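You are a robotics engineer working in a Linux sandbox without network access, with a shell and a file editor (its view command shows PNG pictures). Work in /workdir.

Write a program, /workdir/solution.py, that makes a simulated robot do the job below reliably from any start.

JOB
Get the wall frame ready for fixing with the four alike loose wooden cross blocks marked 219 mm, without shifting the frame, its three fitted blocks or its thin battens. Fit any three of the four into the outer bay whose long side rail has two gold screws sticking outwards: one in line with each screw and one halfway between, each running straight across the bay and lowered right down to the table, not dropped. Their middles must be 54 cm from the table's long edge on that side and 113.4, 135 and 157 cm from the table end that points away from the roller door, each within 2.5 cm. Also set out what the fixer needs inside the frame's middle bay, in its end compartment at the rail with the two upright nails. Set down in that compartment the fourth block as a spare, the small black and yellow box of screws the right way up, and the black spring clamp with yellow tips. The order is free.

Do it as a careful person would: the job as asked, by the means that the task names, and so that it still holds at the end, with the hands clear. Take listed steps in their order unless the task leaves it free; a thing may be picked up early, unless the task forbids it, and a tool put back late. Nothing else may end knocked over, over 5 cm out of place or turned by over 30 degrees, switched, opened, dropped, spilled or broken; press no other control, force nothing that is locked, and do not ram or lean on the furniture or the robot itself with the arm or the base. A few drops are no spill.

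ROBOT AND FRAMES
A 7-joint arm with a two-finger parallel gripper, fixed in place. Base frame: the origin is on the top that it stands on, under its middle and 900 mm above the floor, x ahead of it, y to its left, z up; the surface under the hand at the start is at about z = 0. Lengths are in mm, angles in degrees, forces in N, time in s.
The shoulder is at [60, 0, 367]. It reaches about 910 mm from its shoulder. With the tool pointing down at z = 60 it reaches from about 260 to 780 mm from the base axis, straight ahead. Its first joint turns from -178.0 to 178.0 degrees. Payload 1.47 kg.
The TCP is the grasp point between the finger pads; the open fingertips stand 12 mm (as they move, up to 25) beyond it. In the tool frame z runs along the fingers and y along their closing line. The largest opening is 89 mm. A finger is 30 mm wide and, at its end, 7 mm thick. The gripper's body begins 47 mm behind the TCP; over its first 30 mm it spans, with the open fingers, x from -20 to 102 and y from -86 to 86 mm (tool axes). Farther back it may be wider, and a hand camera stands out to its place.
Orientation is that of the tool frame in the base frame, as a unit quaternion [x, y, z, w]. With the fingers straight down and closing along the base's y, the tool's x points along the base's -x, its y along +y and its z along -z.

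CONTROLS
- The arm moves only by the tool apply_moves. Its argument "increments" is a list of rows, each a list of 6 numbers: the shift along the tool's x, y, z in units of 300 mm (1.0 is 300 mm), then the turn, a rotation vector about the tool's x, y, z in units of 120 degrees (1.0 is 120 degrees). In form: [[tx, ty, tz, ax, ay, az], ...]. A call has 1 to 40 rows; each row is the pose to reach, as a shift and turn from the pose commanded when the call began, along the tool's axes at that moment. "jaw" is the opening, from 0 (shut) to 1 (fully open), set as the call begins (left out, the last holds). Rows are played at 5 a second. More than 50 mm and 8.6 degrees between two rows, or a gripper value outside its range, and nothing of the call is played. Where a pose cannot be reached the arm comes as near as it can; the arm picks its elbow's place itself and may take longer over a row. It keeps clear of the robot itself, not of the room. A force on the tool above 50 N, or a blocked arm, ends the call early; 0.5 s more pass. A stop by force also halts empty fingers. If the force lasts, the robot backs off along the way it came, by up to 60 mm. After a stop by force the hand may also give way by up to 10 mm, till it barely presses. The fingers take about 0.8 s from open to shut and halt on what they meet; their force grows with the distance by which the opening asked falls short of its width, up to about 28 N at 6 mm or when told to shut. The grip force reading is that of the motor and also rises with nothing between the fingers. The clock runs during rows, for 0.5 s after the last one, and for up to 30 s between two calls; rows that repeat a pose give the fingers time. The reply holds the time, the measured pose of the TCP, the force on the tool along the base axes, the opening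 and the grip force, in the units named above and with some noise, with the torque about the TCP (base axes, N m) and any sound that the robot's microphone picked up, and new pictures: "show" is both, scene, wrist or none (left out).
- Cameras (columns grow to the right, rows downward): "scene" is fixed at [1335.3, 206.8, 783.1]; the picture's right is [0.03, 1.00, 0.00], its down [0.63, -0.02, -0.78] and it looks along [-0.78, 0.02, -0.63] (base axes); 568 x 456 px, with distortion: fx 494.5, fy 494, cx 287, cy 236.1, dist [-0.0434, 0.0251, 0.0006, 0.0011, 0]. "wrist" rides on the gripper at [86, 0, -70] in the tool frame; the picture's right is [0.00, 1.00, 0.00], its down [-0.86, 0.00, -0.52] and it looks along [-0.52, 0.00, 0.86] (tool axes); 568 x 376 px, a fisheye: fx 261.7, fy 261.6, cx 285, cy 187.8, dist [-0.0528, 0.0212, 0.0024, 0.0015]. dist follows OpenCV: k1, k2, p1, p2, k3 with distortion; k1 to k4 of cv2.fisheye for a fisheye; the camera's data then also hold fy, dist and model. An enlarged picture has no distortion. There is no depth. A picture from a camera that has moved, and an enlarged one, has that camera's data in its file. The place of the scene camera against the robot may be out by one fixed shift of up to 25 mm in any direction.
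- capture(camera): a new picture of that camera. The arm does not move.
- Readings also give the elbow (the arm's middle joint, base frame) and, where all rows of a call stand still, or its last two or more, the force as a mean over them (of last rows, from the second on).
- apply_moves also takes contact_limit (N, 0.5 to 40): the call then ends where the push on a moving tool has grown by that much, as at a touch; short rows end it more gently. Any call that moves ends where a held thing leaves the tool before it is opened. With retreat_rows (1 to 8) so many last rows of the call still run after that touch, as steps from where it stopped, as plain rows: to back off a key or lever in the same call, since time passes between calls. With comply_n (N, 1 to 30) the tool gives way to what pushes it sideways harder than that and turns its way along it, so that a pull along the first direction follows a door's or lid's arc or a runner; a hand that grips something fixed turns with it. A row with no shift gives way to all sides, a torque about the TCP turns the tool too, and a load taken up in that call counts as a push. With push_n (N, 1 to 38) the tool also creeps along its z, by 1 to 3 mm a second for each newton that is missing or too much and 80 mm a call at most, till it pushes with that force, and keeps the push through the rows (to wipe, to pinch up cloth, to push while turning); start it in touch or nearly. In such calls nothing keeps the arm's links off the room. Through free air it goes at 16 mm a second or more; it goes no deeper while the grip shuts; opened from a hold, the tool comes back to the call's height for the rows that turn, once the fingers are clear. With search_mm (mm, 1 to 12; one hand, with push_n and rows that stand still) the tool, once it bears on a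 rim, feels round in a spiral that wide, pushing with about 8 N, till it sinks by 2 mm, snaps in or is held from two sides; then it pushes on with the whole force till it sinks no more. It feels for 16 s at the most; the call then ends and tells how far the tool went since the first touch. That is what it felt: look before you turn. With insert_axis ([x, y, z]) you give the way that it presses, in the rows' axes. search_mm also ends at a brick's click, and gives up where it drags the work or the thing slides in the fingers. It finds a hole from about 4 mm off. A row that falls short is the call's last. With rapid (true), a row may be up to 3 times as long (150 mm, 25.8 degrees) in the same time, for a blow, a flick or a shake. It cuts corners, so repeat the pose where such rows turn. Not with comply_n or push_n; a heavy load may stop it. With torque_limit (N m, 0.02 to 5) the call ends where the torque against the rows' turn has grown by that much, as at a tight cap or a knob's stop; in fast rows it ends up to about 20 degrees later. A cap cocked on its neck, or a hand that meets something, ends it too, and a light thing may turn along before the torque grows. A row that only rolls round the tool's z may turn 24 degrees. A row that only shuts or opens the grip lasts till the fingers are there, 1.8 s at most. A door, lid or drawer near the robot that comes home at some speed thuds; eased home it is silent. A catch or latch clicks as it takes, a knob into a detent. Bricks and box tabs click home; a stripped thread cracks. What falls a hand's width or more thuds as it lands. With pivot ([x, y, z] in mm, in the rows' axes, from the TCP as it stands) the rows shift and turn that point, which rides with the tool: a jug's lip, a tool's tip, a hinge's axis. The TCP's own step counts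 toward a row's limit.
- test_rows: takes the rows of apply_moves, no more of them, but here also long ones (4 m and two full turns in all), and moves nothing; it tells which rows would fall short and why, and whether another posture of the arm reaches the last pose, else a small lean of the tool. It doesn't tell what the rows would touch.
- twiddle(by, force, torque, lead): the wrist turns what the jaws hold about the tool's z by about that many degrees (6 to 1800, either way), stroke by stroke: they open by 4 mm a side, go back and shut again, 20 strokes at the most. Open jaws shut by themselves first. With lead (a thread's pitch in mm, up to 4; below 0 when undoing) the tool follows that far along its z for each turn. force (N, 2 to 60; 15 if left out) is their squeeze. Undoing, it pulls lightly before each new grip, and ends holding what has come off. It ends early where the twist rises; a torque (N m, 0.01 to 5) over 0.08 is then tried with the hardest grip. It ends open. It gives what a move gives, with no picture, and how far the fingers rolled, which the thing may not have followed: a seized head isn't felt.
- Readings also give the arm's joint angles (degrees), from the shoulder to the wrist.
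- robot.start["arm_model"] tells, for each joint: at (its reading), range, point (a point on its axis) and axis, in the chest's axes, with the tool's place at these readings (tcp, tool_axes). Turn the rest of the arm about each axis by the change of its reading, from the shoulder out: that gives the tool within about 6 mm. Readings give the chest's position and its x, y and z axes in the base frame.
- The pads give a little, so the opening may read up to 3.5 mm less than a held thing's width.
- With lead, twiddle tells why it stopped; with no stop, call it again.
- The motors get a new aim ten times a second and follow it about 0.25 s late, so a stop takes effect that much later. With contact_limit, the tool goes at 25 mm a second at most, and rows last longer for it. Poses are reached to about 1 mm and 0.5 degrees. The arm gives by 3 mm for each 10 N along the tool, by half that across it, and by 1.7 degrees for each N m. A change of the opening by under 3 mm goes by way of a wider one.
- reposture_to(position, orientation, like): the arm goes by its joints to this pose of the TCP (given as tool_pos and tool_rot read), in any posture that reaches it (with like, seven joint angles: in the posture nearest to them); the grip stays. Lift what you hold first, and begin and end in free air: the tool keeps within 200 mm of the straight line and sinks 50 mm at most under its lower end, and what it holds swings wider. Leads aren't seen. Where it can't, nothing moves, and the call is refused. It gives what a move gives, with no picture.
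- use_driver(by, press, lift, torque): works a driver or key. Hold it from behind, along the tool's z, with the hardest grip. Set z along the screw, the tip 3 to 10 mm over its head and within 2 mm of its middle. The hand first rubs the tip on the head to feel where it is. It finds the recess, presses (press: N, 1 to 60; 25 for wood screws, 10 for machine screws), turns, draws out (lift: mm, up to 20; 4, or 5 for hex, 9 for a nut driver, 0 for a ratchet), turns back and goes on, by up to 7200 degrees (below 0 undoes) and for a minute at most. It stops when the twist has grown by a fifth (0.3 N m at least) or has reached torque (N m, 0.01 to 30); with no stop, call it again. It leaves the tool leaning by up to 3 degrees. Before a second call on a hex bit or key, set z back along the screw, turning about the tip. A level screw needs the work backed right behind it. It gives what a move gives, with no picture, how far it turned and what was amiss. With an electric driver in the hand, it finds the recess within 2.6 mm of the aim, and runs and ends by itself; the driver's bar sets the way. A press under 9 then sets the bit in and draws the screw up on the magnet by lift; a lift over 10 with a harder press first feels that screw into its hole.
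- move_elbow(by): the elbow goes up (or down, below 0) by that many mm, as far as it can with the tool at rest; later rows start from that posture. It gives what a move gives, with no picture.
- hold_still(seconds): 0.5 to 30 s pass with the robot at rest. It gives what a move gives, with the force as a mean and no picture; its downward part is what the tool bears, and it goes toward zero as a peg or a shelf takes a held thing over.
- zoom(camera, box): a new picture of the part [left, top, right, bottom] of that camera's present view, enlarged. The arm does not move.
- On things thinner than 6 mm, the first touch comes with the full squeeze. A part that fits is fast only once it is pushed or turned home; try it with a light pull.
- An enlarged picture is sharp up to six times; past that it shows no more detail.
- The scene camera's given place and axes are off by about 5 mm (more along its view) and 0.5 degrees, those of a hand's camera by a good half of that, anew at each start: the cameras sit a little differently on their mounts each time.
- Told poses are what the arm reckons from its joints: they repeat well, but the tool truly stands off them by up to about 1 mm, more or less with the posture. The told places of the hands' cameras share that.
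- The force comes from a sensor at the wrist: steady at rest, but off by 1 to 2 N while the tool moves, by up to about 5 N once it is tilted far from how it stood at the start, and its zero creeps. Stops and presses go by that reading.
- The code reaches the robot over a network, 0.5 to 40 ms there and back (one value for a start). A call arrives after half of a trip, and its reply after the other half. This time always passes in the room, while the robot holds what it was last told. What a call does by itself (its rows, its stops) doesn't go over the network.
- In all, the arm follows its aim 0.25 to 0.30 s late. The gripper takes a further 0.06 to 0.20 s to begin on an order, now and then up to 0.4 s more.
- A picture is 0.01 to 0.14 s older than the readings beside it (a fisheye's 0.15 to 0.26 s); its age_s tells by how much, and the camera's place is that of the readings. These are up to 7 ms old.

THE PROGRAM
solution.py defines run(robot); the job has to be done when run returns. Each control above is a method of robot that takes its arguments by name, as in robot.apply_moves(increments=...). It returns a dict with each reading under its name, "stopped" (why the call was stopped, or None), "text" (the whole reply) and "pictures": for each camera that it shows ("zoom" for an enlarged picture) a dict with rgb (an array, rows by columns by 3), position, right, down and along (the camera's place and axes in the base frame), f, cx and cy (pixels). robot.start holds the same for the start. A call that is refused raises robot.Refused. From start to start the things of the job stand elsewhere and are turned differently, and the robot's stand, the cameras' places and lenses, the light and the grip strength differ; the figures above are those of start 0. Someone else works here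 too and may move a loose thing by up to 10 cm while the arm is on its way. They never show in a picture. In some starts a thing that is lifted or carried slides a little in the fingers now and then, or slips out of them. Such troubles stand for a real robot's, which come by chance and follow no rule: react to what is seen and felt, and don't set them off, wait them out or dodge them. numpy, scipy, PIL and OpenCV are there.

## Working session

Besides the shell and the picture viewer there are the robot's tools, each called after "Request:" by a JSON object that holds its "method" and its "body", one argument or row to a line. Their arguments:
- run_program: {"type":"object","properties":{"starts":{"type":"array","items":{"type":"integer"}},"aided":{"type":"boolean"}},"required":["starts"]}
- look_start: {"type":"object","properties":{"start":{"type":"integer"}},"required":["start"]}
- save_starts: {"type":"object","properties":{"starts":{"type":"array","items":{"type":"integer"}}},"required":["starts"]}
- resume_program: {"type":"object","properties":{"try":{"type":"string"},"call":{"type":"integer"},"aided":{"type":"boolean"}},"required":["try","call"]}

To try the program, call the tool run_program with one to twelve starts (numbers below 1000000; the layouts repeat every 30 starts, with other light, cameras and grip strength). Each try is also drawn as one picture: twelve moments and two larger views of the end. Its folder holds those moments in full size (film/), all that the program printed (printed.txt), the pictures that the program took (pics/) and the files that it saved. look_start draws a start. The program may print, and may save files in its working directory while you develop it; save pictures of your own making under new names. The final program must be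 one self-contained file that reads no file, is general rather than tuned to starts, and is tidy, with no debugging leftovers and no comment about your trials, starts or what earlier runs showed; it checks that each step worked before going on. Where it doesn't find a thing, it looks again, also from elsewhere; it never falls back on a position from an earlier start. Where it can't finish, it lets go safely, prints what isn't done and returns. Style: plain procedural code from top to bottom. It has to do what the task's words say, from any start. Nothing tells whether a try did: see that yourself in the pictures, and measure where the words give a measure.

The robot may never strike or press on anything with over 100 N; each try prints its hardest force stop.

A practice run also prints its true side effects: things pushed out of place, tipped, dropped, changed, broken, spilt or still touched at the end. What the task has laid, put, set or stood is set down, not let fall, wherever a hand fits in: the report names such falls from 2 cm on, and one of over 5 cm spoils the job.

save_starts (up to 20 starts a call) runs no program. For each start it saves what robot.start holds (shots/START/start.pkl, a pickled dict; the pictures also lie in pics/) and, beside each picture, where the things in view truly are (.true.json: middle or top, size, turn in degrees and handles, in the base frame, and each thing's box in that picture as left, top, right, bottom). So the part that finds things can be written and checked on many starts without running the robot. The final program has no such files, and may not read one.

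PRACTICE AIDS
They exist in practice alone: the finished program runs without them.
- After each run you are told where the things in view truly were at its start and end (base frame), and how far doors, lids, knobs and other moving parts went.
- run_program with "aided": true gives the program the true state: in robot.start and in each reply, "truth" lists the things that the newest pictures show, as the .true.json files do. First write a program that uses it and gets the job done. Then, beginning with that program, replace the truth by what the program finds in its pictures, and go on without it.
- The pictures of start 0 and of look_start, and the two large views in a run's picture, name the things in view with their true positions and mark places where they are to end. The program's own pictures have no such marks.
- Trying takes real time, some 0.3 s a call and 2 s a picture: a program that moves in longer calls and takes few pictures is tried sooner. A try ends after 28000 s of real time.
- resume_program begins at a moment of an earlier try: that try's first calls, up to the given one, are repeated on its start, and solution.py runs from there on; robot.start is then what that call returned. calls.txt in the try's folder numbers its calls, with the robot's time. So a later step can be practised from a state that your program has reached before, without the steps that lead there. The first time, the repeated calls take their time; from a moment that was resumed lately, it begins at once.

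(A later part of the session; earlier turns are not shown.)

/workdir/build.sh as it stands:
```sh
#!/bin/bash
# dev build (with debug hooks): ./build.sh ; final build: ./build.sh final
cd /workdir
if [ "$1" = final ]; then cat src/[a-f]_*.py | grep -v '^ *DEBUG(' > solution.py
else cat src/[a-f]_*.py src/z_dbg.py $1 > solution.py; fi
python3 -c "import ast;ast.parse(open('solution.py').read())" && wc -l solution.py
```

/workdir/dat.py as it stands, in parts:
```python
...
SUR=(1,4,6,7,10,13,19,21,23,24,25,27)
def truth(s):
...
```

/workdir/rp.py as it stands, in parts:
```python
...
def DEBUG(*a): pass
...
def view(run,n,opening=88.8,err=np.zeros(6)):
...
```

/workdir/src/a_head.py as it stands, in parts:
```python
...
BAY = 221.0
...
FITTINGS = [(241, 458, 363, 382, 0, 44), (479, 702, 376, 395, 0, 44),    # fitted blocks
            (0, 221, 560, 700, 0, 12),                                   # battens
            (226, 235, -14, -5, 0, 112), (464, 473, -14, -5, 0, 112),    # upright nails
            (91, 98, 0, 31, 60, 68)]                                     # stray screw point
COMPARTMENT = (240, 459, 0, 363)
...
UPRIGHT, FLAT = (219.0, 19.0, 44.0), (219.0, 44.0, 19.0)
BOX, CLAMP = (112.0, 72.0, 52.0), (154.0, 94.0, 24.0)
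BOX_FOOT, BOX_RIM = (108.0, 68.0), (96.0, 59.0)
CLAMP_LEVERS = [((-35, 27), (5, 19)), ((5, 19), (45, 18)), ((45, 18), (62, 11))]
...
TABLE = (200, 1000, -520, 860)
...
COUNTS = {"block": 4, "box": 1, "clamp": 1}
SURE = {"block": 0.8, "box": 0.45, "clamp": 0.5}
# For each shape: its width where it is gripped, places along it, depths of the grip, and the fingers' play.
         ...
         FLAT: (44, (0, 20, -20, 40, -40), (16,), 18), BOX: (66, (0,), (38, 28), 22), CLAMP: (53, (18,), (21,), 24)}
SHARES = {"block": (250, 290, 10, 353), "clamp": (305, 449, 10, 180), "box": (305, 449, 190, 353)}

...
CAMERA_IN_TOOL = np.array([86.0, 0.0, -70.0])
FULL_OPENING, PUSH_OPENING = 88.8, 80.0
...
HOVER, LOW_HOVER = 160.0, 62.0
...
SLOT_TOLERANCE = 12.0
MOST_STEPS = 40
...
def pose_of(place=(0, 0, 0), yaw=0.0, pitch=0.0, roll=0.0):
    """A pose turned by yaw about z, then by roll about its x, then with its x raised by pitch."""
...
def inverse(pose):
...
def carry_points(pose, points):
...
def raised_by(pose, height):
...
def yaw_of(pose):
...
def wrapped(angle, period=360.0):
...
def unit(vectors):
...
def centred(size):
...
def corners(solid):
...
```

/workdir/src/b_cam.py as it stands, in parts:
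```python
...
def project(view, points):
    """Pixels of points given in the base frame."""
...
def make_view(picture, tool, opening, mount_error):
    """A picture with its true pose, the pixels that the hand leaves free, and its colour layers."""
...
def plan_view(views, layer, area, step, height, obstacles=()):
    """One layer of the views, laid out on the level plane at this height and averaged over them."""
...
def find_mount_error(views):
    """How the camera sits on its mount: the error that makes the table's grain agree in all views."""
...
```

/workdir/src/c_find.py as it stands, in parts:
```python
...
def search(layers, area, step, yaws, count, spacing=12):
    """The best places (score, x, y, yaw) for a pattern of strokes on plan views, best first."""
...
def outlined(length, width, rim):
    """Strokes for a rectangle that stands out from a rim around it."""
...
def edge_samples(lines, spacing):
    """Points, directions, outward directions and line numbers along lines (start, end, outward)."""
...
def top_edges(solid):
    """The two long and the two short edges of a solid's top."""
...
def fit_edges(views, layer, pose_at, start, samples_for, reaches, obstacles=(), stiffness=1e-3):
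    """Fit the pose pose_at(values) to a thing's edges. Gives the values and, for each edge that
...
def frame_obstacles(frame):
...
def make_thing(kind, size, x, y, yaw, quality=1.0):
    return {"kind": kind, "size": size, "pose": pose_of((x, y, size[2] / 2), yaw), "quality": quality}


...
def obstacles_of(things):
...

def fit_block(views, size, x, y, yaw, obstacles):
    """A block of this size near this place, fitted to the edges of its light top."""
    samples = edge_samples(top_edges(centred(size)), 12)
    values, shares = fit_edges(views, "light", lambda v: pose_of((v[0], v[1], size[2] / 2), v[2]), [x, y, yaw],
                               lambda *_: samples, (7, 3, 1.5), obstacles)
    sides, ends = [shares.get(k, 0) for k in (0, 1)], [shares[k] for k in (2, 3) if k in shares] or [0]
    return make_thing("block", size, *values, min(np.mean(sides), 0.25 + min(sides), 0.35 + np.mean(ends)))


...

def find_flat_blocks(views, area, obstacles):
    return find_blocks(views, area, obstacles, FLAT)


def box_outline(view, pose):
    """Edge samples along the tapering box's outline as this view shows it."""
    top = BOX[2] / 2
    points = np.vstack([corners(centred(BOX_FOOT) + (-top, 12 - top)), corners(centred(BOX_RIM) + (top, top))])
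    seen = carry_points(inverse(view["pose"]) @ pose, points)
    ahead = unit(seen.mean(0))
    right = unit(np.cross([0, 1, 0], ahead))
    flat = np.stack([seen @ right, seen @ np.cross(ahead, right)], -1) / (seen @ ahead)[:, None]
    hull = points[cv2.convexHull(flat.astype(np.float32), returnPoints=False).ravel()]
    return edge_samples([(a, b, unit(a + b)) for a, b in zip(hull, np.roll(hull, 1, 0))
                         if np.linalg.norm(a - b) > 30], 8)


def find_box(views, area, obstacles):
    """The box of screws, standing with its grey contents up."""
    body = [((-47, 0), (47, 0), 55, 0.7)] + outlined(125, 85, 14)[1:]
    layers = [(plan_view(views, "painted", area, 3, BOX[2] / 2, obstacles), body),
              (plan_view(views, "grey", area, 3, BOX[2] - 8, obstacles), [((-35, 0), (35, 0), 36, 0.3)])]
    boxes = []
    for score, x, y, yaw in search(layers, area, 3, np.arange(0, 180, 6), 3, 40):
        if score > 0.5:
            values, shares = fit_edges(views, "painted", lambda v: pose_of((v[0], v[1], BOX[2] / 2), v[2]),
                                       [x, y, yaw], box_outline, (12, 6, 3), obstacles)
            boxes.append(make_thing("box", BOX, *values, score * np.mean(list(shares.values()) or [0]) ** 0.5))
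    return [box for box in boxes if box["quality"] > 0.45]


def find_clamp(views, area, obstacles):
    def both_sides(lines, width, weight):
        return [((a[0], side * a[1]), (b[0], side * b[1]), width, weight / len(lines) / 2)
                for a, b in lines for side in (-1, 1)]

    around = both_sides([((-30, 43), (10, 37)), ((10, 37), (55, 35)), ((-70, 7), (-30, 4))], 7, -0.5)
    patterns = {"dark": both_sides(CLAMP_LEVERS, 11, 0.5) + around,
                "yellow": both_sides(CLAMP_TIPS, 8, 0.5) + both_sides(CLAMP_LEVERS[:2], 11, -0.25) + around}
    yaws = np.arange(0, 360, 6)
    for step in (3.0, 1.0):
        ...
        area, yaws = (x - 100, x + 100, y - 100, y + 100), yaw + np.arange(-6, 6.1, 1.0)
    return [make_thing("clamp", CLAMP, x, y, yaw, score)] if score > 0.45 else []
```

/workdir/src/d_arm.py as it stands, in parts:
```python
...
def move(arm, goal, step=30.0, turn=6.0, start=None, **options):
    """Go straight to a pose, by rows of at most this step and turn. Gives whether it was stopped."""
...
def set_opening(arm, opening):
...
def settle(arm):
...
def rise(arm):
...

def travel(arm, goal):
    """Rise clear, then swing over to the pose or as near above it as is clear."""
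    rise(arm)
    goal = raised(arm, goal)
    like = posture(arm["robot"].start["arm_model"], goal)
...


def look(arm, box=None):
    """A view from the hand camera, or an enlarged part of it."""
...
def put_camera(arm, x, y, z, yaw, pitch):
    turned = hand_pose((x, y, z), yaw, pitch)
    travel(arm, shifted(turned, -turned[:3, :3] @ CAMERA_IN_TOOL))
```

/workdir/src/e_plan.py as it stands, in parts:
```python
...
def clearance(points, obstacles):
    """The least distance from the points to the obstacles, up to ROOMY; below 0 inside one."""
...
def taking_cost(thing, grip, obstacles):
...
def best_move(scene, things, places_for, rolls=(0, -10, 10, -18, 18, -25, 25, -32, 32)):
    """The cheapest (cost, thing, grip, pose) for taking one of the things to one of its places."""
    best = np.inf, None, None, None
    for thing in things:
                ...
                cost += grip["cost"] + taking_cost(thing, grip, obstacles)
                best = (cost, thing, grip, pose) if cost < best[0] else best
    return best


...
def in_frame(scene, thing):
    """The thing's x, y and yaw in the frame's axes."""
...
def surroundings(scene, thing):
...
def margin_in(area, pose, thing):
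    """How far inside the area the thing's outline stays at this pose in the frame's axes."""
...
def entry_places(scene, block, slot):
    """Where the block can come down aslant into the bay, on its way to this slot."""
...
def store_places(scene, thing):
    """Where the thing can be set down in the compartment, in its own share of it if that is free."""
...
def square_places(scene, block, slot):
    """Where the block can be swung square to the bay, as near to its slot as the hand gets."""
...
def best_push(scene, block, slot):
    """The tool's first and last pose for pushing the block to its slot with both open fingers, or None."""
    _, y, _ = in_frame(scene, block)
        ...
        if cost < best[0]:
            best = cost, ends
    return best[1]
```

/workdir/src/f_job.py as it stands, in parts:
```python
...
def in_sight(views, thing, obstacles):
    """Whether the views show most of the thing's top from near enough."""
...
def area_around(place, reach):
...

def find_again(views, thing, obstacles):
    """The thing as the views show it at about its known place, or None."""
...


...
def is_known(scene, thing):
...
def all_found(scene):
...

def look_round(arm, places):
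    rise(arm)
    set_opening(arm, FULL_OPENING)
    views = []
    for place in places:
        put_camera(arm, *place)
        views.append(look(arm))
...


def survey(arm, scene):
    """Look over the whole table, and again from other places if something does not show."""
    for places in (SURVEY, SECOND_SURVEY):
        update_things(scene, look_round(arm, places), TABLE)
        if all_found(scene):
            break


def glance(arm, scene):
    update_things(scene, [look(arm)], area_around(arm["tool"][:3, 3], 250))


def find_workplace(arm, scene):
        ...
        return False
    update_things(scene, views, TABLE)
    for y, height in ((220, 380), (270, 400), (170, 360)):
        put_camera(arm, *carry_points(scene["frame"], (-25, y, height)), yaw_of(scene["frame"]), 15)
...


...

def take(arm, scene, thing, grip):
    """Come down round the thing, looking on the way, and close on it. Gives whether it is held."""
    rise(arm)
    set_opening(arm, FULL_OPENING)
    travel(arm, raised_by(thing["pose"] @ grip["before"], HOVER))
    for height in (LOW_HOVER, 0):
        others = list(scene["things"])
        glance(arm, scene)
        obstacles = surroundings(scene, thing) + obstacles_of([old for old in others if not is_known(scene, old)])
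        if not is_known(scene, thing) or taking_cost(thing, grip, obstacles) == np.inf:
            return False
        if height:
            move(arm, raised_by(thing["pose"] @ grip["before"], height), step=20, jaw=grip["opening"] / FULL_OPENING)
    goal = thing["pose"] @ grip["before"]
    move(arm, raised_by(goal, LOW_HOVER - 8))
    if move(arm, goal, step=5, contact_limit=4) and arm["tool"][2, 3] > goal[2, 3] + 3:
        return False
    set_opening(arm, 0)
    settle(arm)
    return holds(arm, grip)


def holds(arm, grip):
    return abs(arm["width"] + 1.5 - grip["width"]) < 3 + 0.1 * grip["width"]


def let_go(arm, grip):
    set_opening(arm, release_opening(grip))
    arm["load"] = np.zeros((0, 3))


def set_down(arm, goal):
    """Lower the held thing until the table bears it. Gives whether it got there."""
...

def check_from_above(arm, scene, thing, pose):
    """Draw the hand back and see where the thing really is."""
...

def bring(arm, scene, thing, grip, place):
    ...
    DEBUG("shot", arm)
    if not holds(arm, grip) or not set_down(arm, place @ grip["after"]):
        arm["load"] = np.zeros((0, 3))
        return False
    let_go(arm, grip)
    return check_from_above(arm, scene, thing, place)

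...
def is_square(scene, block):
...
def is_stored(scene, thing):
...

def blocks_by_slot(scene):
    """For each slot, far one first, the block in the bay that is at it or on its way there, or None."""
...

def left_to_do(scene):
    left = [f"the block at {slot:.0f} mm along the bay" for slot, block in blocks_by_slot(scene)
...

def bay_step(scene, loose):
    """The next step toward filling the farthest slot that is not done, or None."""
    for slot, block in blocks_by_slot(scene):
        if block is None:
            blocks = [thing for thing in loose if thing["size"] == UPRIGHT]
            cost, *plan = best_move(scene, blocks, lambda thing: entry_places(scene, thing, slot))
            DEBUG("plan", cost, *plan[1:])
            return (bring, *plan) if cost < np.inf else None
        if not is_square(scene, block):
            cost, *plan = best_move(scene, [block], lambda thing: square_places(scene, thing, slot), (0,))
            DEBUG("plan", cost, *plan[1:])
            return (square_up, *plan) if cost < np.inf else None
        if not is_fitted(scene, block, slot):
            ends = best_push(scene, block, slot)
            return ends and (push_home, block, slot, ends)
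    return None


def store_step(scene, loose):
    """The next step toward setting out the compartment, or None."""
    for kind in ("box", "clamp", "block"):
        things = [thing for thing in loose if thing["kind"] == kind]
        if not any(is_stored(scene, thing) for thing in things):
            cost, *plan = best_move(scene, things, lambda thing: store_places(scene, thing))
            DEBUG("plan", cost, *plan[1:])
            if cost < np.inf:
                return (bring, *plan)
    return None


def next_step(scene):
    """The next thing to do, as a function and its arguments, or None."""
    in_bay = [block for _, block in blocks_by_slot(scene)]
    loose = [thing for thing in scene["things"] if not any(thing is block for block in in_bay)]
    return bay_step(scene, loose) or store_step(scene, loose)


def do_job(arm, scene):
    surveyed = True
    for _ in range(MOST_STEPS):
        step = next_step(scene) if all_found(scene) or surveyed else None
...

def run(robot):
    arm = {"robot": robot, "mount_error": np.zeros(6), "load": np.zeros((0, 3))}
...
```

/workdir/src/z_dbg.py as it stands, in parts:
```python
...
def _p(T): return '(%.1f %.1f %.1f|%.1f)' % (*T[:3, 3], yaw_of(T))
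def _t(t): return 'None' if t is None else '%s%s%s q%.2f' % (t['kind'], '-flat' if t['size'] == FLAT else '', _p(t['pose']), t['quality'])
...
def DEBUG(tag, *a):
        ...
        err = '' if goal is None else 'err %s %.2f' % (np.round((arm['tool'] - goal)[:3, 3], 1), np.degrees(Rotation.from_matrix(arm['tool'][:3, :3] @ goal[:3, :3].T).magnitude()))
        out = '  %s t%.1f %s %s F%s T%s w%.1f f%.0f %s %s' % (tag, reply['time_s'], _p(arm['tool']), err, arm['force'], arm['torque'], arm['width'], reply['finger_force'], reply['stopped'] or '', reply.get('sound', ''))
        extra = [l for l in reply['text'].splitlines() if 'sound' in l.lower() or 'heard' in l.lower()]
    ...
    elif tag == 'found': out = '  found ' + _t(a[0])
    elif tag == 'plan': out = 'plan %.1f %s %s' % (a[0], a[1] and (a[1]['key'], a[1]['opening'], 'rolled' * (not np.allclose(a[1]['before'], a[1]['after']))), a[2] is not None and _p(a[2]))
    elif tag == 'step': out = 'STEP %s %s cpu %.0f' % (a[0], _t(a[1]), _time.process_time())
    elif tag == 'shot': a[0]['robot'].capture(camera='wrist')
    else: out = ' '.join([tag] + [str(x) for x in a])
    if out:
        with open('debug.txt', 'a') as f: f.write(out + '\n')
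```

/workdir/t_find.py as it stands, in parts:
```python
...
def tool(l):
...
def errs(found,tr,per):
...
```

View /workdir/v/a.png

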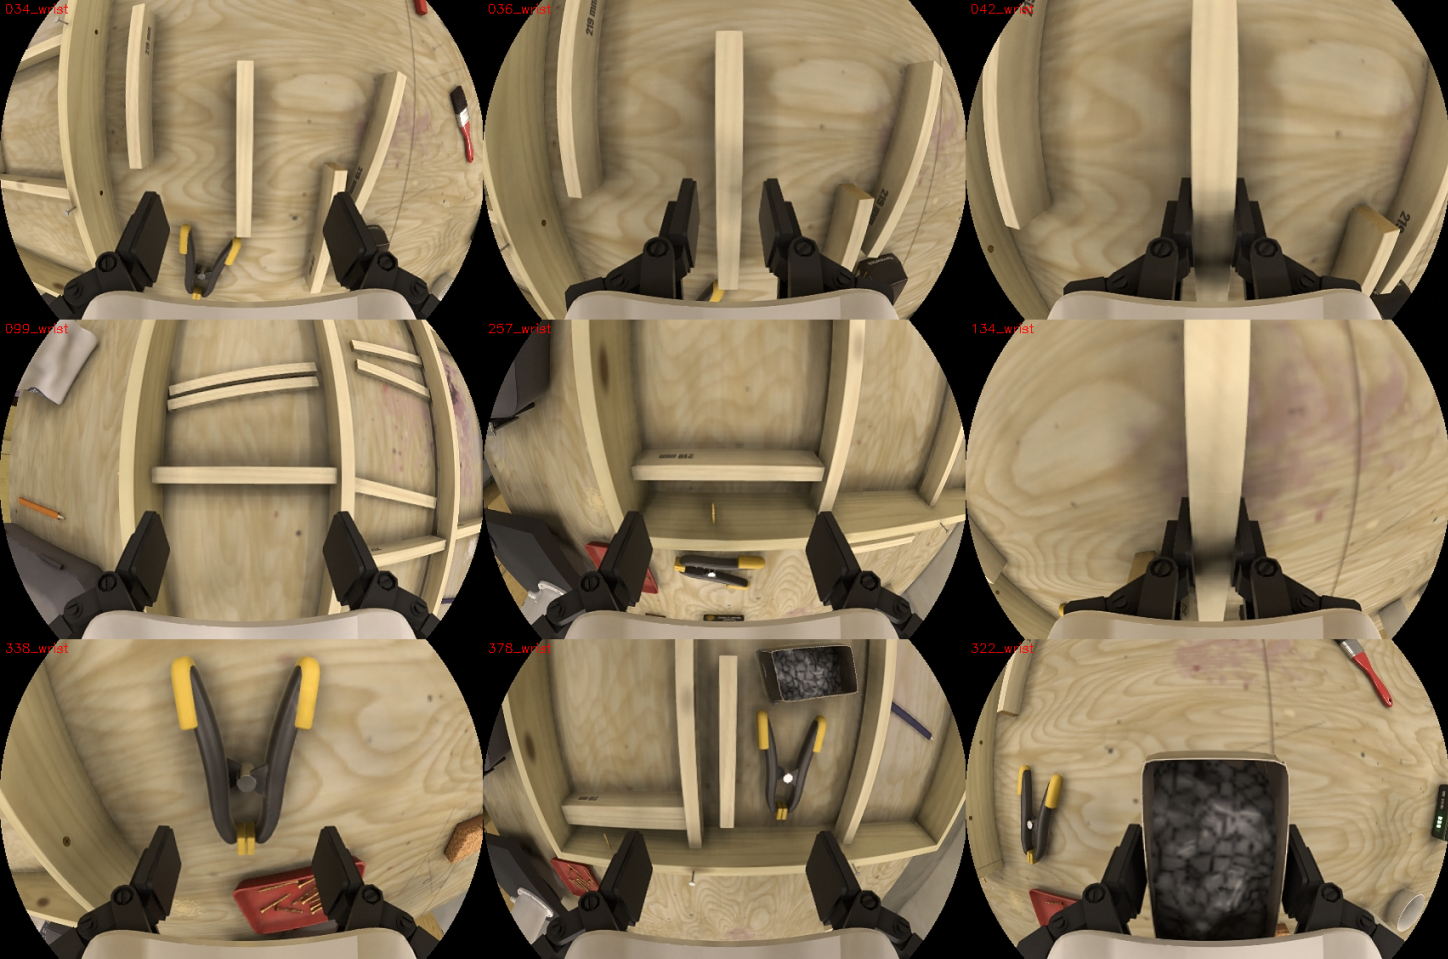

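```bash
cd /workdir && python3 - <<'EOF'
c=open('src/c_find.py').read()
i=c.index('def fit_block'); j=c.index('def find_flat_blocks')
c=c[:i]+'''def fit_block(views, size, x, y, yaw, frame, obstacles):
    """A block of this size near this place, fitted to the edges of its light top. One that spans the bay
    has its ends against the wood, so only its sides count."""
    lines, start = top_edges(centred(size)), inverse(frame) @ pose_of((x, y, 0), yaw)
    spans = abs(start[0, 3] - BAY / 2) < 15 and start[1, 3] > 0 and abs(wrapped(yaw_of(start), 180)) < 8
    samples = edge_samples(lines[:2] if spans else lines, 12)

    def pose_at(v):
        return frame @ pose_of((BAY / 2 if spans else v[0], v[1], size[2] / 2), v[2])

    values, shares = fit_edges(views, "light", pose_at, [*start[:2, 3], yaw_of(start)], lambda *_: samples,
                               (7, 3, 1.5), obstacles)
    sides, ends = [shares.get(k, 0) for k in (0, 1)], [shares[k] for k in (2, 3) if k in shares] or [float(spans)]
    quality = min(np.mean(sides), 0.25 + min(sides), 0.35 + np.mean(ends))
    return make_thing("block", size, *pose_at(values)[:2, 3], yaw_of(pose_at(values)), quality)


def find_blocks(views, area, frame, obstacles, size=UPRIGHT):
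    plan = plan_view(views, "light", area, 2.5, size[2], obstacles)
    found = search([(plan, outlined(size[0], size[1], 7))], area, 2.5, np.arange(0, 180, 2.5), 16)
    return [fit_block(views, size, x, y, yaw, frame, obstacles) for score, x, y, yaw in found if score > 0.07]


'''+c[c.index('def box_outline'):]
c=c.replace('    return [box for box in boxes if box["quality"] > 0.45]','    return boxes')
c=c.replace('''score)] if score > 0.45 else []''','score)]')
open('src/c_find.py','w').write(c)

f=open('src/f_job.py').read()
i=f.index('def find_again'); j=f.index('def look_round')
f=f[:i]+'''def find_again(scene, views, thing, obstacles):
    """The thing as the views show it at about its known place, or None."""
    place, yaw = thing["pose"][:3, 3], yaw_of(thing["pose"])
    if thing["kind"] == "block":
        found = [fit_block(views, thing["size"], *place[:2], yaw, scene["frame"], obstacles)]
    else:
        found = (find_box if thing["kind"] == "box" else find_clamp)(views, area_around(place, 110), obstacles)
    for again in found:
        if thing["kind"] == "box" and abs(wrapped(yaw_of(again["pose"]) - yaw)) > 90:
            again["pose"] = again["pose"] @ pose_of(yaw=180)
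        same = np.linalg.norm(again["pose"][:3, 3] - place) < 15 and abs(wrapped(yaw_of(again["pose"]) - yaw)) < 15
        if same and again["quality"] > 0.85 * SURE[thing["kind"]]:
            return again
    return None


def could_be_loose(scene, thing):
    """Neither a fitted part of the frame nor in the same place as a thing that is known."""
    x, y, _ = in_frame(scene, thing)
    if x > -19 and y > (FITTINGS[2][2] if x < BAY else COMPARTMENT[3] - 15):
        return False
    spine = np.linspace([-0.45, 0, 0], [0.45, 0, 0], 30) * thing["size"]
    known = frame_obstacles(scene["frame"]) + obstacles_of(things_of(scene))
    return clearance(carry_points(thing["pose"], spine), known) > 2


def things_of(scene, kind=None):
    """The things, or those of one kind, whose places are known."""
    return [thing for thing in scene["things"] if kind in (None, thing["kind"]) and not thing["lost"]]


def missing(scene, kind=None):
    return len(things_of(scene, kind)) < COUNTS.get(kind, sum(COUNTS.values()))


def take_in(scene, found):
    """Add the best of these finds as far as things are missing; each replaces the nearest lost one."""
    for thing in sorted(found, key=lambda thing: -thing["quality"]):
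        if missing(scene, thing["kind"]) and thing["quality"] > SURE[thing["kind"]] and could_be_loose(scene, thing):
            DEBUG("found", thing)
            lost = [old for old in scene["things"] if old["lost"] and old["kind"] == thing["kind"]]
            if lost:
                min(lost, key=lambda old: np.linalg.norm((old["pose"] - thing["pose"])[:2, 3])).update(thing)
            else:
                scene["things"].append(thing)


def update_things(scene, views, area, things):
    """Check those of the things that are in sight, and search the area for what is missing."""
    for thing in things:
        obstacles = surroundings(scene, thing)
        if in_sight(views, thing, obstacles):
            again = find_again(scene, views, thing, obstacles)
            DEBUG("again", again, thing)
            thing.update(again or {"lost": True})
    obstacles = frame_obstacles(scene["frame"]) + obstacles_of(things_of(scene))
    for kind, finder in (("box", find_box), ("clamp", find_clamp)):
        if missing(scene, kind):
            take_in(scene, finder(views, area, obstacles))
    for size in (UPRIGHT, FLAT):
        if missing(scene, "block"):
            take_in(scene, find_blocks(views, area, scene["frame"], obstacles, size))


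'''+f[j:]
f=f.replace('''        update_things(scene, look_round(arm, places), TABLE)
        if all_found(scene):
            break''','''        update_things(scene, look_round(arm, places), TABLE, scene["things"])
        if not missing(scene):
            break''')
f=f.replace('''def glance(arm, scene):
    update_things(scene, [look(arm)], area_around(arm["tool"][:3, 3], 250))
''','''def glance(arm, scene, things):
    update_things(scene, [look(arm)], area_around(arm["tool"][:3, 3], 250), things)
''')
f=f.replace('    update_things(scene, views, TABLE)\n','    update_things(scene, views, TABLE, [])\n')
i=f.index('def take(arm'); j=f.index('def holds')
f=f[:i]+'''def take(arm, scene, thing, grip):
    """Come down round the thing, looking on the way, and close on it. Gives whether it is held."""
    planned = thing["pose"]
    travel(arm, raised_by(planned @ grip["before"], HOVER), FULL_OPENING)
    near = [other for other in scene["things"] if np.linalg.norm((other["pose"] - planned)[:2, 3]) < 200]
    glance(arm, scene, [other for other in near if other is thing or not is_placed(scene, other)])
    if has_left(thing, planned) or taking_cost(thing, grip, surroundings(scene, thing)) == np.inf:
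        return False
    planned = thing["pose"]
    move(arm, raised_by(planned @ grip["before"], LOW_HOVER), step=20, jaw=grip["opening"] / FULL_OPENING)
    glance(arm, scene, [thing])
    if has_left(thing, planned):
        return False
    if thing["kind"] != "block":
        thing["pose"] = planned
    goal = thing["pose"] @ grip["before"]
    if not move(arm, goal, step=5, contact_limit=4) or arm["tool"][2, 3] < goal[2, 3] + 3:
        set_opening(arm, 0)
        settle(arm)
        if holds(arm, grip):
            return True
        set_opening(arm, grip["opening"])
    thing["lost"] = True
    return False


def has_left(thing, pose):
    way = inverse(pose) @ thing["pose"]
    return thing["lost"] or np.linalg.norm(way[:3, 3]) > 8 or abs(yaw_of(way)) > 10


'''+f[j:]
f=f.replace('''    set_opening(arm, FULL_OPENING)
    glance(arm, scene)
    return is_known(scene, thing)
''','''    set_opening(arm, FULL_OPENING)
    glance(arm, scene, [thing])
''')
f=f.replace('''    if not holds(arm, grip) or not set_down(arm, place @ grip["after"]):
        arm["load"] = np.zeros((0, 3))
        return False
''','''    if not holds(arm, grip) or not set_down(arm, place @ grip["after"]):
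        arm["load"], thing["lost"] = np.zeros((0, 3)), True
        return False
''')
f=f.replace('''    rise(arm)
    set_opening(arm, PUSH_OPENING)
    travel(arm, ends[0])
''','''    travel(arm, ends[0], PUSH_OPENING)
''')
f=f.replace('''    rise(arm)
    set_opening(arm, FULL_OPENING)
    views = []''','''    views = []''')
i=f.index('def blocks_by_slot'); j=f.index('def left_to_do')
f=f[:i]+'''def is_in_bay(scene, thing):
    local = inverse(scene["frame"]) @ thing["pose"]
    return thing["size"] == UPRIGHT and margin_in(np.array([0, BAY, 0, np.inf]), local, thing) > -6


def is_placed(scene, thing):
    return is_in_bay(scene, thing) or is_stored(scene, thing)


def is_fitted(scene, block, slot):
    return block is not None and is_square(scene, block) and abs(in_frame(scene, block)[1] - slot) < SLOT_TOLERANCE


def blocks_by_slot(scene):
    """For each slot, the far one first, the block that is at it or can be slid to it along the bay, or None."""
    in_bay = [(in_frame(scene, thing)[1], thing) for thing in scene["things"] if is_in_bay(scene, thing)]
    pairs = []
    for slot in scene["slots"][::-1]:
        free = [(y, block) for y, block in in_bay if not any(block is taken for _, taken in pairs)
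                and not any(is_fitted(scene, block, other) for other in scene["slots"] if other != slot)
                and not any((between - y) * (between - slot) < 0 for between, _ in in_bay)]
        pairs.append((slot, min(free, key=lambda pair: abs(pair[0] - slot))[1] if free else None))
    return pairs


'''+f[j:]
i=f.index('def bay_step'); j=f.index('def run(')
f=f[:i]+'''def bay_step(scene, loose):
    """The next step toward filling the slots, the far one first, or None."""
    for slot, block in blocks_by_slot(scene):
        if block is None:
            blocks = [thing for thing in loose if thing["size"] == UPRIGHT]
            action, plan = bring, best_move(scene, blocks, lambda thing: entry_places(scene, thing, slot))
        elif block["lost"] or is_fitted(scene, block, slot):
            continue
        elif is_square(scene, block):
            action, plan = push_home, best_push(scene, block, slot)
        else:
            action, plan = square_up, best_move(scene, [block], lambda thing: square_places(scene, thing, slot), (0,))
        if plan:
            return action, *plan
    return None


def store_step(scene, loose):
    """The next step toward setting out the compartment, or None."""
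    wanted = sum(block is None for _, block in blocks_by_slot(scene))
    for kind in ("box", "clamp", "block"):
        things = [thing for thing in loose if thing["kind"] == kind]
        if kind == "block" and sum(thing["size"] == UPRIGHT for thing in things) <= wanted:
            things = [thing for thing in things if thing["size"] == FLAT]
        if not any(is_stored(scene, thing) for thing in scene["things"] if thing["kind"] == kind):
            plan = best_move(scene, things, lambda thing: store_places(scene, thing))
            if plan:
                return bring, *plan
    return None


def next_step(scene):
    """The next thing to do, as a function and its arguments, or None."""
    in_bay = [block for _, block in blocks_by_slot(scene)]
    loose = [thing for thing in things_of(scene) if not any(thing is block for block in in_bay)]
    return bay_step(scene, loose) or store_step(scene, loose)


def do_job(arm, scene):
    """Work step by step until a look over the whole table shows nothing more that can be done."""
    surveyed = False
    for _ in range(MOST_STEPS):
        step = next_step(scene) if surveyed or not missing(scene) else None
        if step:
            DEBUG("step", step[0].__name__, *step[1:])
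            step[0](arm, scene, *step[1:])
        elif surveyed:
            return
        else:
            survey(arm, scene)
        surveyed = not step


'''+f[j:]
f=f.replace('''    return check_from_above(''','''    check_from_above(''')
open('src/f_job.py','w').write(f)

e=open('src/e_plan.py').read()
e=e.replace('''"""The cheapest (cost, thing, grip, pose) for taking one of the things to one of its places."""
    best = np.inf, None, None, None''','''"""The cheapest (thing, grip, pose) for taking one of the things to one of its places, or None."""
    best = np.inf, None''').replace('''best = (cost, thing, grip, pose) if cost < best[0] else best
    return best
''','''best = (cost, (thing, grip, pose)) if cost < best[0] else best
    return best[1]
''')
e=e.replace('''"""The tool's first and last pose for pushing the block to its slot with both open fingers, or None."""''','''"""The block, its slot and the tool's first and last pose for pushing it there with both fingers, or None."""''').replace('best = cost, ends','best = cost, (block, slot, ends)')
open('src/e_plan.py','w').write(e)

c=open('src/c_find.py').read()
c=c.replace('"quality": quality}','"quality": quality, "lost": False}')
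open('src/c_find.py','w').write(c)
d=open('src/d_arm.py').read()
d=d.replace('''def travel(arm, goal):
    """Rise clear, then swing over to the pose or as near above it as is clear."""
    rise(arm)
''','''def travel(arm, goal, opening=None):
    """Rise clear, set the opening, then swing over to the pose or as near above it as is clear."""
    rise(arm)
    if opening and abs(arm["width"] - opening) > 1:
        set_opening(arm, opening)
''').replace('@ CAMERA_IN_TOOL))','@ CAMERA_IN_TOOL), FULL_OPENING)')
open('src/d_arm.py','w').write(d)
a=open('src/a_head.py').read()
a=a.replace('SHARES = {"block": (250, 290, 10, 353), "clamp": (305, 449, 10, 180), "box": (305, 449, 190, 353)}','SHARES = {"block": (272, 298, 10, 353), "clamp": (322, 449, 10, 180), "box": (307, 449, 190, 353)}')
a=a.replace('SURE = {"block": 0.8, "box": 0.45, "clamp": 0.5}','SURE = {"block": 0.85, "box": 0.5, "clamp": 0.55}')
open('src/a_head.py','w').write(a)

z=open('src/z_dbg.py').read()
i=z.index("    elif tag == 'plan'"); j=z.index("    else: out")
z=z[:i]+'''    elif tag == 'step':
        out = 'STEP %s %s cpu %.0f' % (a[0], _t(a[1]), _time.process_time())
        if isinstance(a[2], dict): out += ' %s %s %s -> %s' % (a[2]['key'], a[2]['opening'], 'rolled' * (not np.allclose(a[2]['before'], a[2]['after'])), _p(a[3]))
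    elif tag == 'shot':
        r = a[0]['robot'].capture(camera='wrist'); out = '  shot t%.1f' % r['time_s']
        for t in r.get('truth') or []:
            if 'centre' in t and np.linalg.norm(np.array(t['centre']) - a[0]['tool'][:3, 3]) < 90 and t['name'][:3] in ('219', 'box', 'spr'):
                out += ' %s in tool %s tilt %s z %s' % (t['name'][:3], carry_points(inverse(a[0]['tool']), t['centre']).round(1), t['tilt'], t['foot_top_z'])
'''+z[j:]
z=z.replace("reply['stopped'] or ''","(reply['stopped'] or '')[:70]")
open('src/z_dbg.py','w').write(z)
t=open('t_plan.py').read()
open('t_plan.py','w').write(t)
EOF
./build.sh; python3 t_plan.py 0 | cut -c1-150
cat > t_r1.py <<'EOF'
from rp import *
E=[-1.77,3.36,1.85,-0.27,-0.06,-0.27]; R='008_start0'
F=pose_of((315.34,228.96,0)); ob=frame_obstacles(F)
for ns,x,y in (([99],425.9,718),([257],425.9,282),([87],426,612),([261,265,268,271,274,277],426,283),([261,265,268,271,274,277],426,498),([261,265,268,271,274,277],426,717)):
    print(ns[0],_t(fit_block([view(R,n,88.8,E) for n in ns],UPRIGHT,x,y,0,F,ob)))
for n,w in ((336,88.8),(338,77),(355,88.8),(378,88.8),(383,88.8)):
    v=view(R,n,w,E); c=(403,65) if n<350 else (670,335)
    print(n,_t(find_clamp([v],area_around(c,110),ob)[0]))
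for n,w in ((312,88.8),(315,88),(332,88.8),(378,88.8)):
    v=view(R,n,w,E); c=(420,-210) if n<320 else (684,470)
    print(n,[_t(b) for b in find_box([v],area_around(c,110),ob)])
EOF
python3 t_r1.py
```

```text
1186 solution.py
start 0 229.5
  bring block (605.0 -2.0 22.0|0.0) -> [110. 396.  33.] (0, 30, 18, 0)  clr 15.0 15.0 reach 239 57 2.5s
  square_up block (426.0 625.0 22.0|33.0) -> [110. 384.   0.] (0, 30, 26, 0)  clr 15.0 15.0 reach 78 49 1.1s
  push [110. 384.   0.] [123, 28] 0.0s
  bring block (620.0 -188.0 22.0|-17.0) -> [110. 266.  33.] (0, 30, 0, 0)  clr 15.0 15.0 reach 128 103 0.9s
  square_up block (426.0 495.0 22.0|33.0) -> [110. 270.   0.] (0, 30, 0, 0)  clr 15.0 15.0 reach 103 99 0.1s
  bring block (478.0 -124.0 22.0|0.0) -> [110.  80.  33.] (0, 30, 0, 0)  clr 13.7 15.0 reach 280 238 0.7s
  square_up block (426.0 309.0 22.0|33.0) -> [110. 106.   0.] (0, 30, 0, 0)  clr 15.0 15.0 reach 238 220 1.5s
  push [110. 106.   0.] [189, 233] 0.0s
  bring box (420.0 -210.0 26.0|0.0) -> [365. 240.  15.] (0, 38, 26, 0)  clr 15.0 15.0 reach 360 24 1.7s
  bring clamp (407.0 65.2 12.0|165.0) -> [375. 100. -90.] (18, 21, 10, 180)  clr 15.0 12.8 reach 402 32 1.2s
  bring block (697.0 136.0 22.0|0.0) -> [285. 140.  90.] (0, 30, 0, 0) roll clr 15.0 10.2 reach 75 64 2.0s
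  left []Traceback (most recent call last):
  File "/workdir/t_r1.py", line 5, in <module>
    print(ns[0],_t(fit_block([view(R,n,88.8,E) for n in ns],UPRIGHT,x,y,0,F,ob)))
                ^^
NameError: name '_t' is not defined
```

```bash
cd /workdir && sed -i 's/^from rp import \*/exec(open("rp.py").read())/' t_r1.py && python3 t_r1.py
```

```text
99 block(425.8 716.7 22.0|0.0) q1.00
257 block(425.8 283.2 22.0|-0.1) q1.00
87 block(425.8 613.3 22.0|0.2) q1.00
261 block(425.8 283.3 22.0|-0.1) q1.00
261 block(425.8 498.8 22.0|-0.3) q1.00
261 block(425.8 716.7 22.0|0.1) q1.00
336 clamp(403.0 65.0 12.0|165.0) q0.84
338 clamp(400.0 65.0 12.0|165.0) q0.93
355 clamp(672.0 331.0 12.0|-90.0) q0.80
378 clamp(673.0 330.0 12.0|-90.0) q0.74
383 clamp(668.0 345.0 12.0|-91.0) q0.61
312 ['box(413.2 -213.3 26.0|-0.0) q0.59']
315 ['box(416.1 -212.4 26.0|-0.5) q0.76']
332 ['box(677.0 468.0 26.0|16.4) q0.57']
378 ['box(684.9 471.1 26.0|15.2) q0.78']
```

```bash
cd /workdir && cat > t_r2.py <<'EOF'
exec(open("rp.py").read())
E=[-1.77,3.36,1.85,-0.27,-0.06,-0.27]; R='008_start0'
ims=[]
for n,c in ((312,(420,-210,0)),(315,(420,-210,0)),(332,(684,470,15)),(378,(684,470,15)),(8,(420,-210,0)),(462,(684,470,15))):
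    v=view(R,n,88.8,E); P=pose_of((c[0],c[1],26),c[2]); k=3
    u=project(v,P[None,:3,3])[0].astype(int); h=110 if n==315 else 75; k=450/(2*h)
    im=cv2.copyMakeBorder(v['rgb'][...,::-1].copy(),200,200,200,200,0)[u[1]+200-h:u[1]+200+h,u[0]+200-h:u[0]+200+h]
    im=cv2.resize((255*(im/255.)**0.6).astype(np.uint8),(450,450),interpolation=cv2.INTER_CUBIC)
    for p in np.vstack([corners(centred(BOX_FOOT) + (-26, -14)), corners(centred(BOX_RIM) + (26, 26))]):
        q=(project(v,carry_points(P,p[None]))[0]-u+h+0.5)*k
        cv2.circle(im,tuple(int(a) for a in q),2,(0,0,255) if p[2]>0 else (0,255,0),-1)
    ims.append(im)
cv2.imwrite('v/a.png',np.vstack([np.hstack(ims[:3]),np.hstack(ims[3:])]))
EOF
python3 t_r2.py
```

```text
(no output)
```

View /workdir/v/a.png

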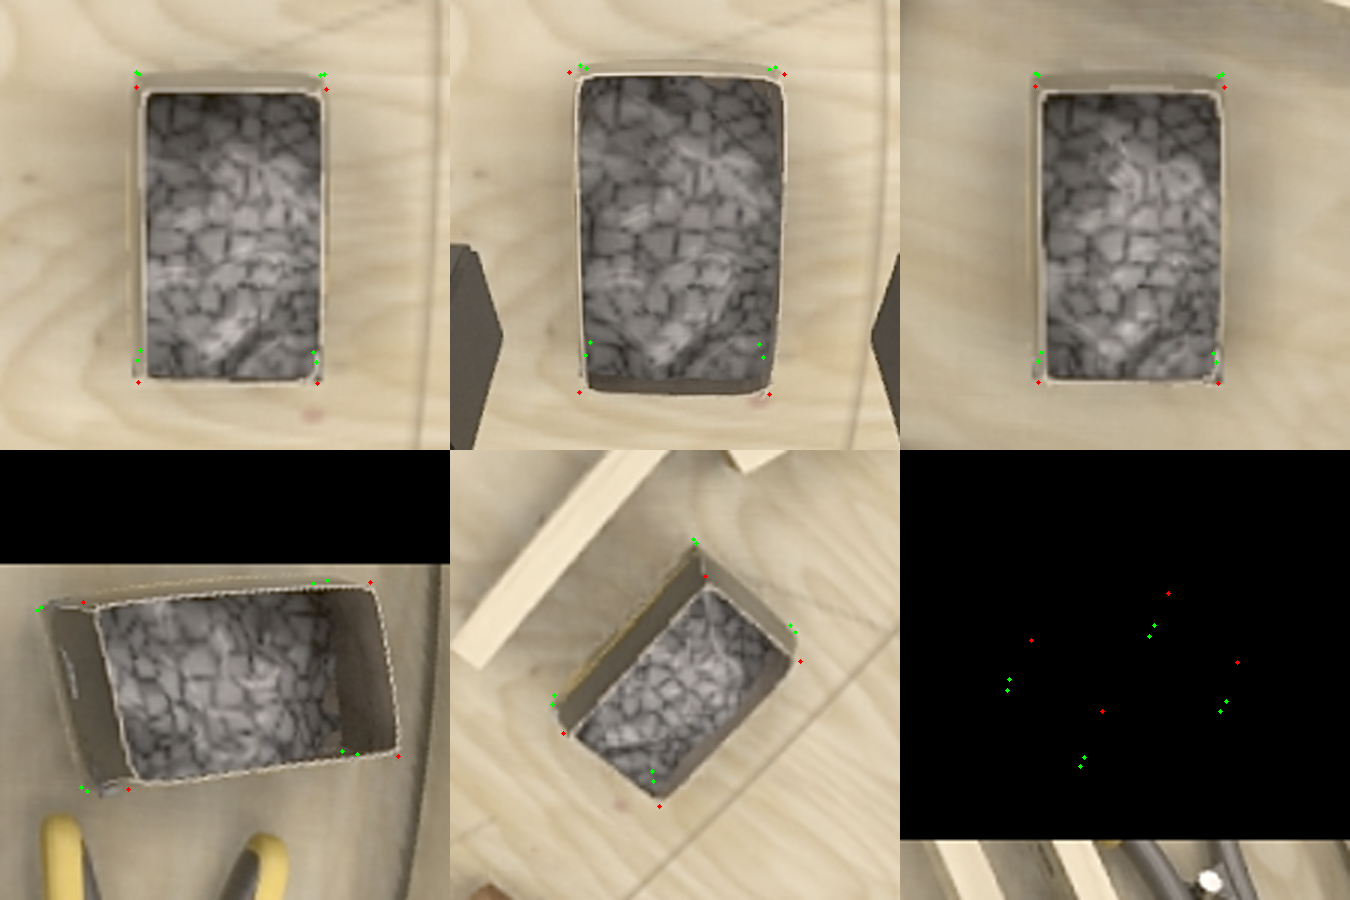

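```bash
cd /workdir && python3 - <<'EOF'
c=open('src/c_find.py').read()
i=c.index('def box_outline'); j=c.index('def find_box')
c=c[:i]+'''def box_outline(view, pose):
    """Edge samples along the box's dark outline: the foot of a wall that faces the camera, else its rim."""
    eye, top, lines = carry_points(inverse(pose), view["pose"][:3, 3]), BOX[2] / 2, []
    for rim, foot in zip(top_edges(centred(BOX_RIM) + (0, top)), top_edges(centred(BOX_FOOT) + (0, -top))):
        facing = unit(eye - np.add(*rim[:2]) / 2) @ rim[2]
        lines += [rim] if facing < 0.3 else [foot] if facing > 0.42 else []
    return edge_samples(lines, 8)


'''+c[j:]
open('src/c_find.py','w').write(c)
a=open('src/a_head.py').read()
a=a.replace('(108.0, 68.0), (96.0, 59.0)','(107.0, 67.0), (93.0, 55.0)')
open('src/a_head.py','w').write(a)
EOF
./build.sh; python3 t_r1.py | tail -4; cat > t_box2.py <<'EOF'
exec(open("rp.py").read())
from dat import *
from t_find import tool,errs
for s in SUR:
    log,_=survey(s); T=truth(s)
    V=[make_view(l[3]['wrist'],tool(l),88.8,np.zeros(6)) for l in log[:5]]
    e=find_mount_error(V); V=[make_view(l[3]['wrist'],tool(l),88.8,e) for l in log[:5]]
    print(s,errs(find_box(V,(250,600,-450,0),[]),[T['box']],180),'| single',errs(find_box(V[1:2],(250,600,-450,0),[]),[T['box']],180))
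EOF
python3 t_box2.py
```

```text
1182 solution.py
312 ['box(420.1 -211.1 26.0|0.2) q0.98']
315 ['box(420.5 -211.0 26.0|-0.5) q0.77']
332 ['box(683.4 469.0 26.0|15.5) q0.82']
378 ['box(686.1 469.5 26.0|14.8) q0.88']
1 (0.5 -0.3 -0.6 q0.72) (-154.8 98.3 -22.5 q0.27) | single (0.5 -1.2 0.1 q0.81) (-143.7 93.6 -22.5 q0.34)
4 (1.4 -0.9 -0.3 q0.74) (165.5 -118.9 10.3 q0.27) | single (1.0 -1.3 -0.1 q0.95) (150.9 -127.7 22.3 q0.33)
6 (0.5 -1.3 1.1 q0.75) (-25.5 135.2 -60.9 q0.28) | single (0.6 -0.6 2.5 q0.79) (-23.5 128.1 -65.6 q0.40)
7 (0.3 -1.1 0.2 q0.83) | single (0.3 -1.2 0.3 q0.95) (-77.3 211.4 20.2 q0.33)
10 (0.6 -0.6 -0.3 q0.88) | single (0.5 -0.5 0.1 q0.94)
13 (0.8 -0.8 -0.4 q0.72) | single (0.7 -11.4 -0.6 q0.76)
19 (1.8 -1.5 0.1 q0.87) (-146.2 -176.9 -53.4 q0.30) | single (1.6 -1.0 -0.3 q0.95) (-123.3 -170.6 -38.7 q0.36)
21 (-0.5 0.2 0.6 q0.88) | single (-1.1 0.3 0.2 q0.96) (187.2 -27.6 -39.3 q0.31)
23 (1.3 -0.8 0.4 q0.87) (-196.5 -129.0 20.0 q0.21) | single (2.0 -0.4 -0.0 q0.91) (-197.1 -123.9 7.7 q0.38)
24 (-0.1 -1.6 -0.2 q0.79) | single (0.3 -13.3 -1.0 q0.74) (-42.4 231.4 52.2 q0.32)
25 (0.3 -0.3 0.6 q0.91) | single (-0.2 -0.3 0.7 q0.97)
27 (-1.3 -0.5 0.3 q0.86) (-64.4 135.6 0.6 q0.24) | single (-1.3 -1.4 0.0 q0.96) (-64.1 148.5 -16.1 q0.32)
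```

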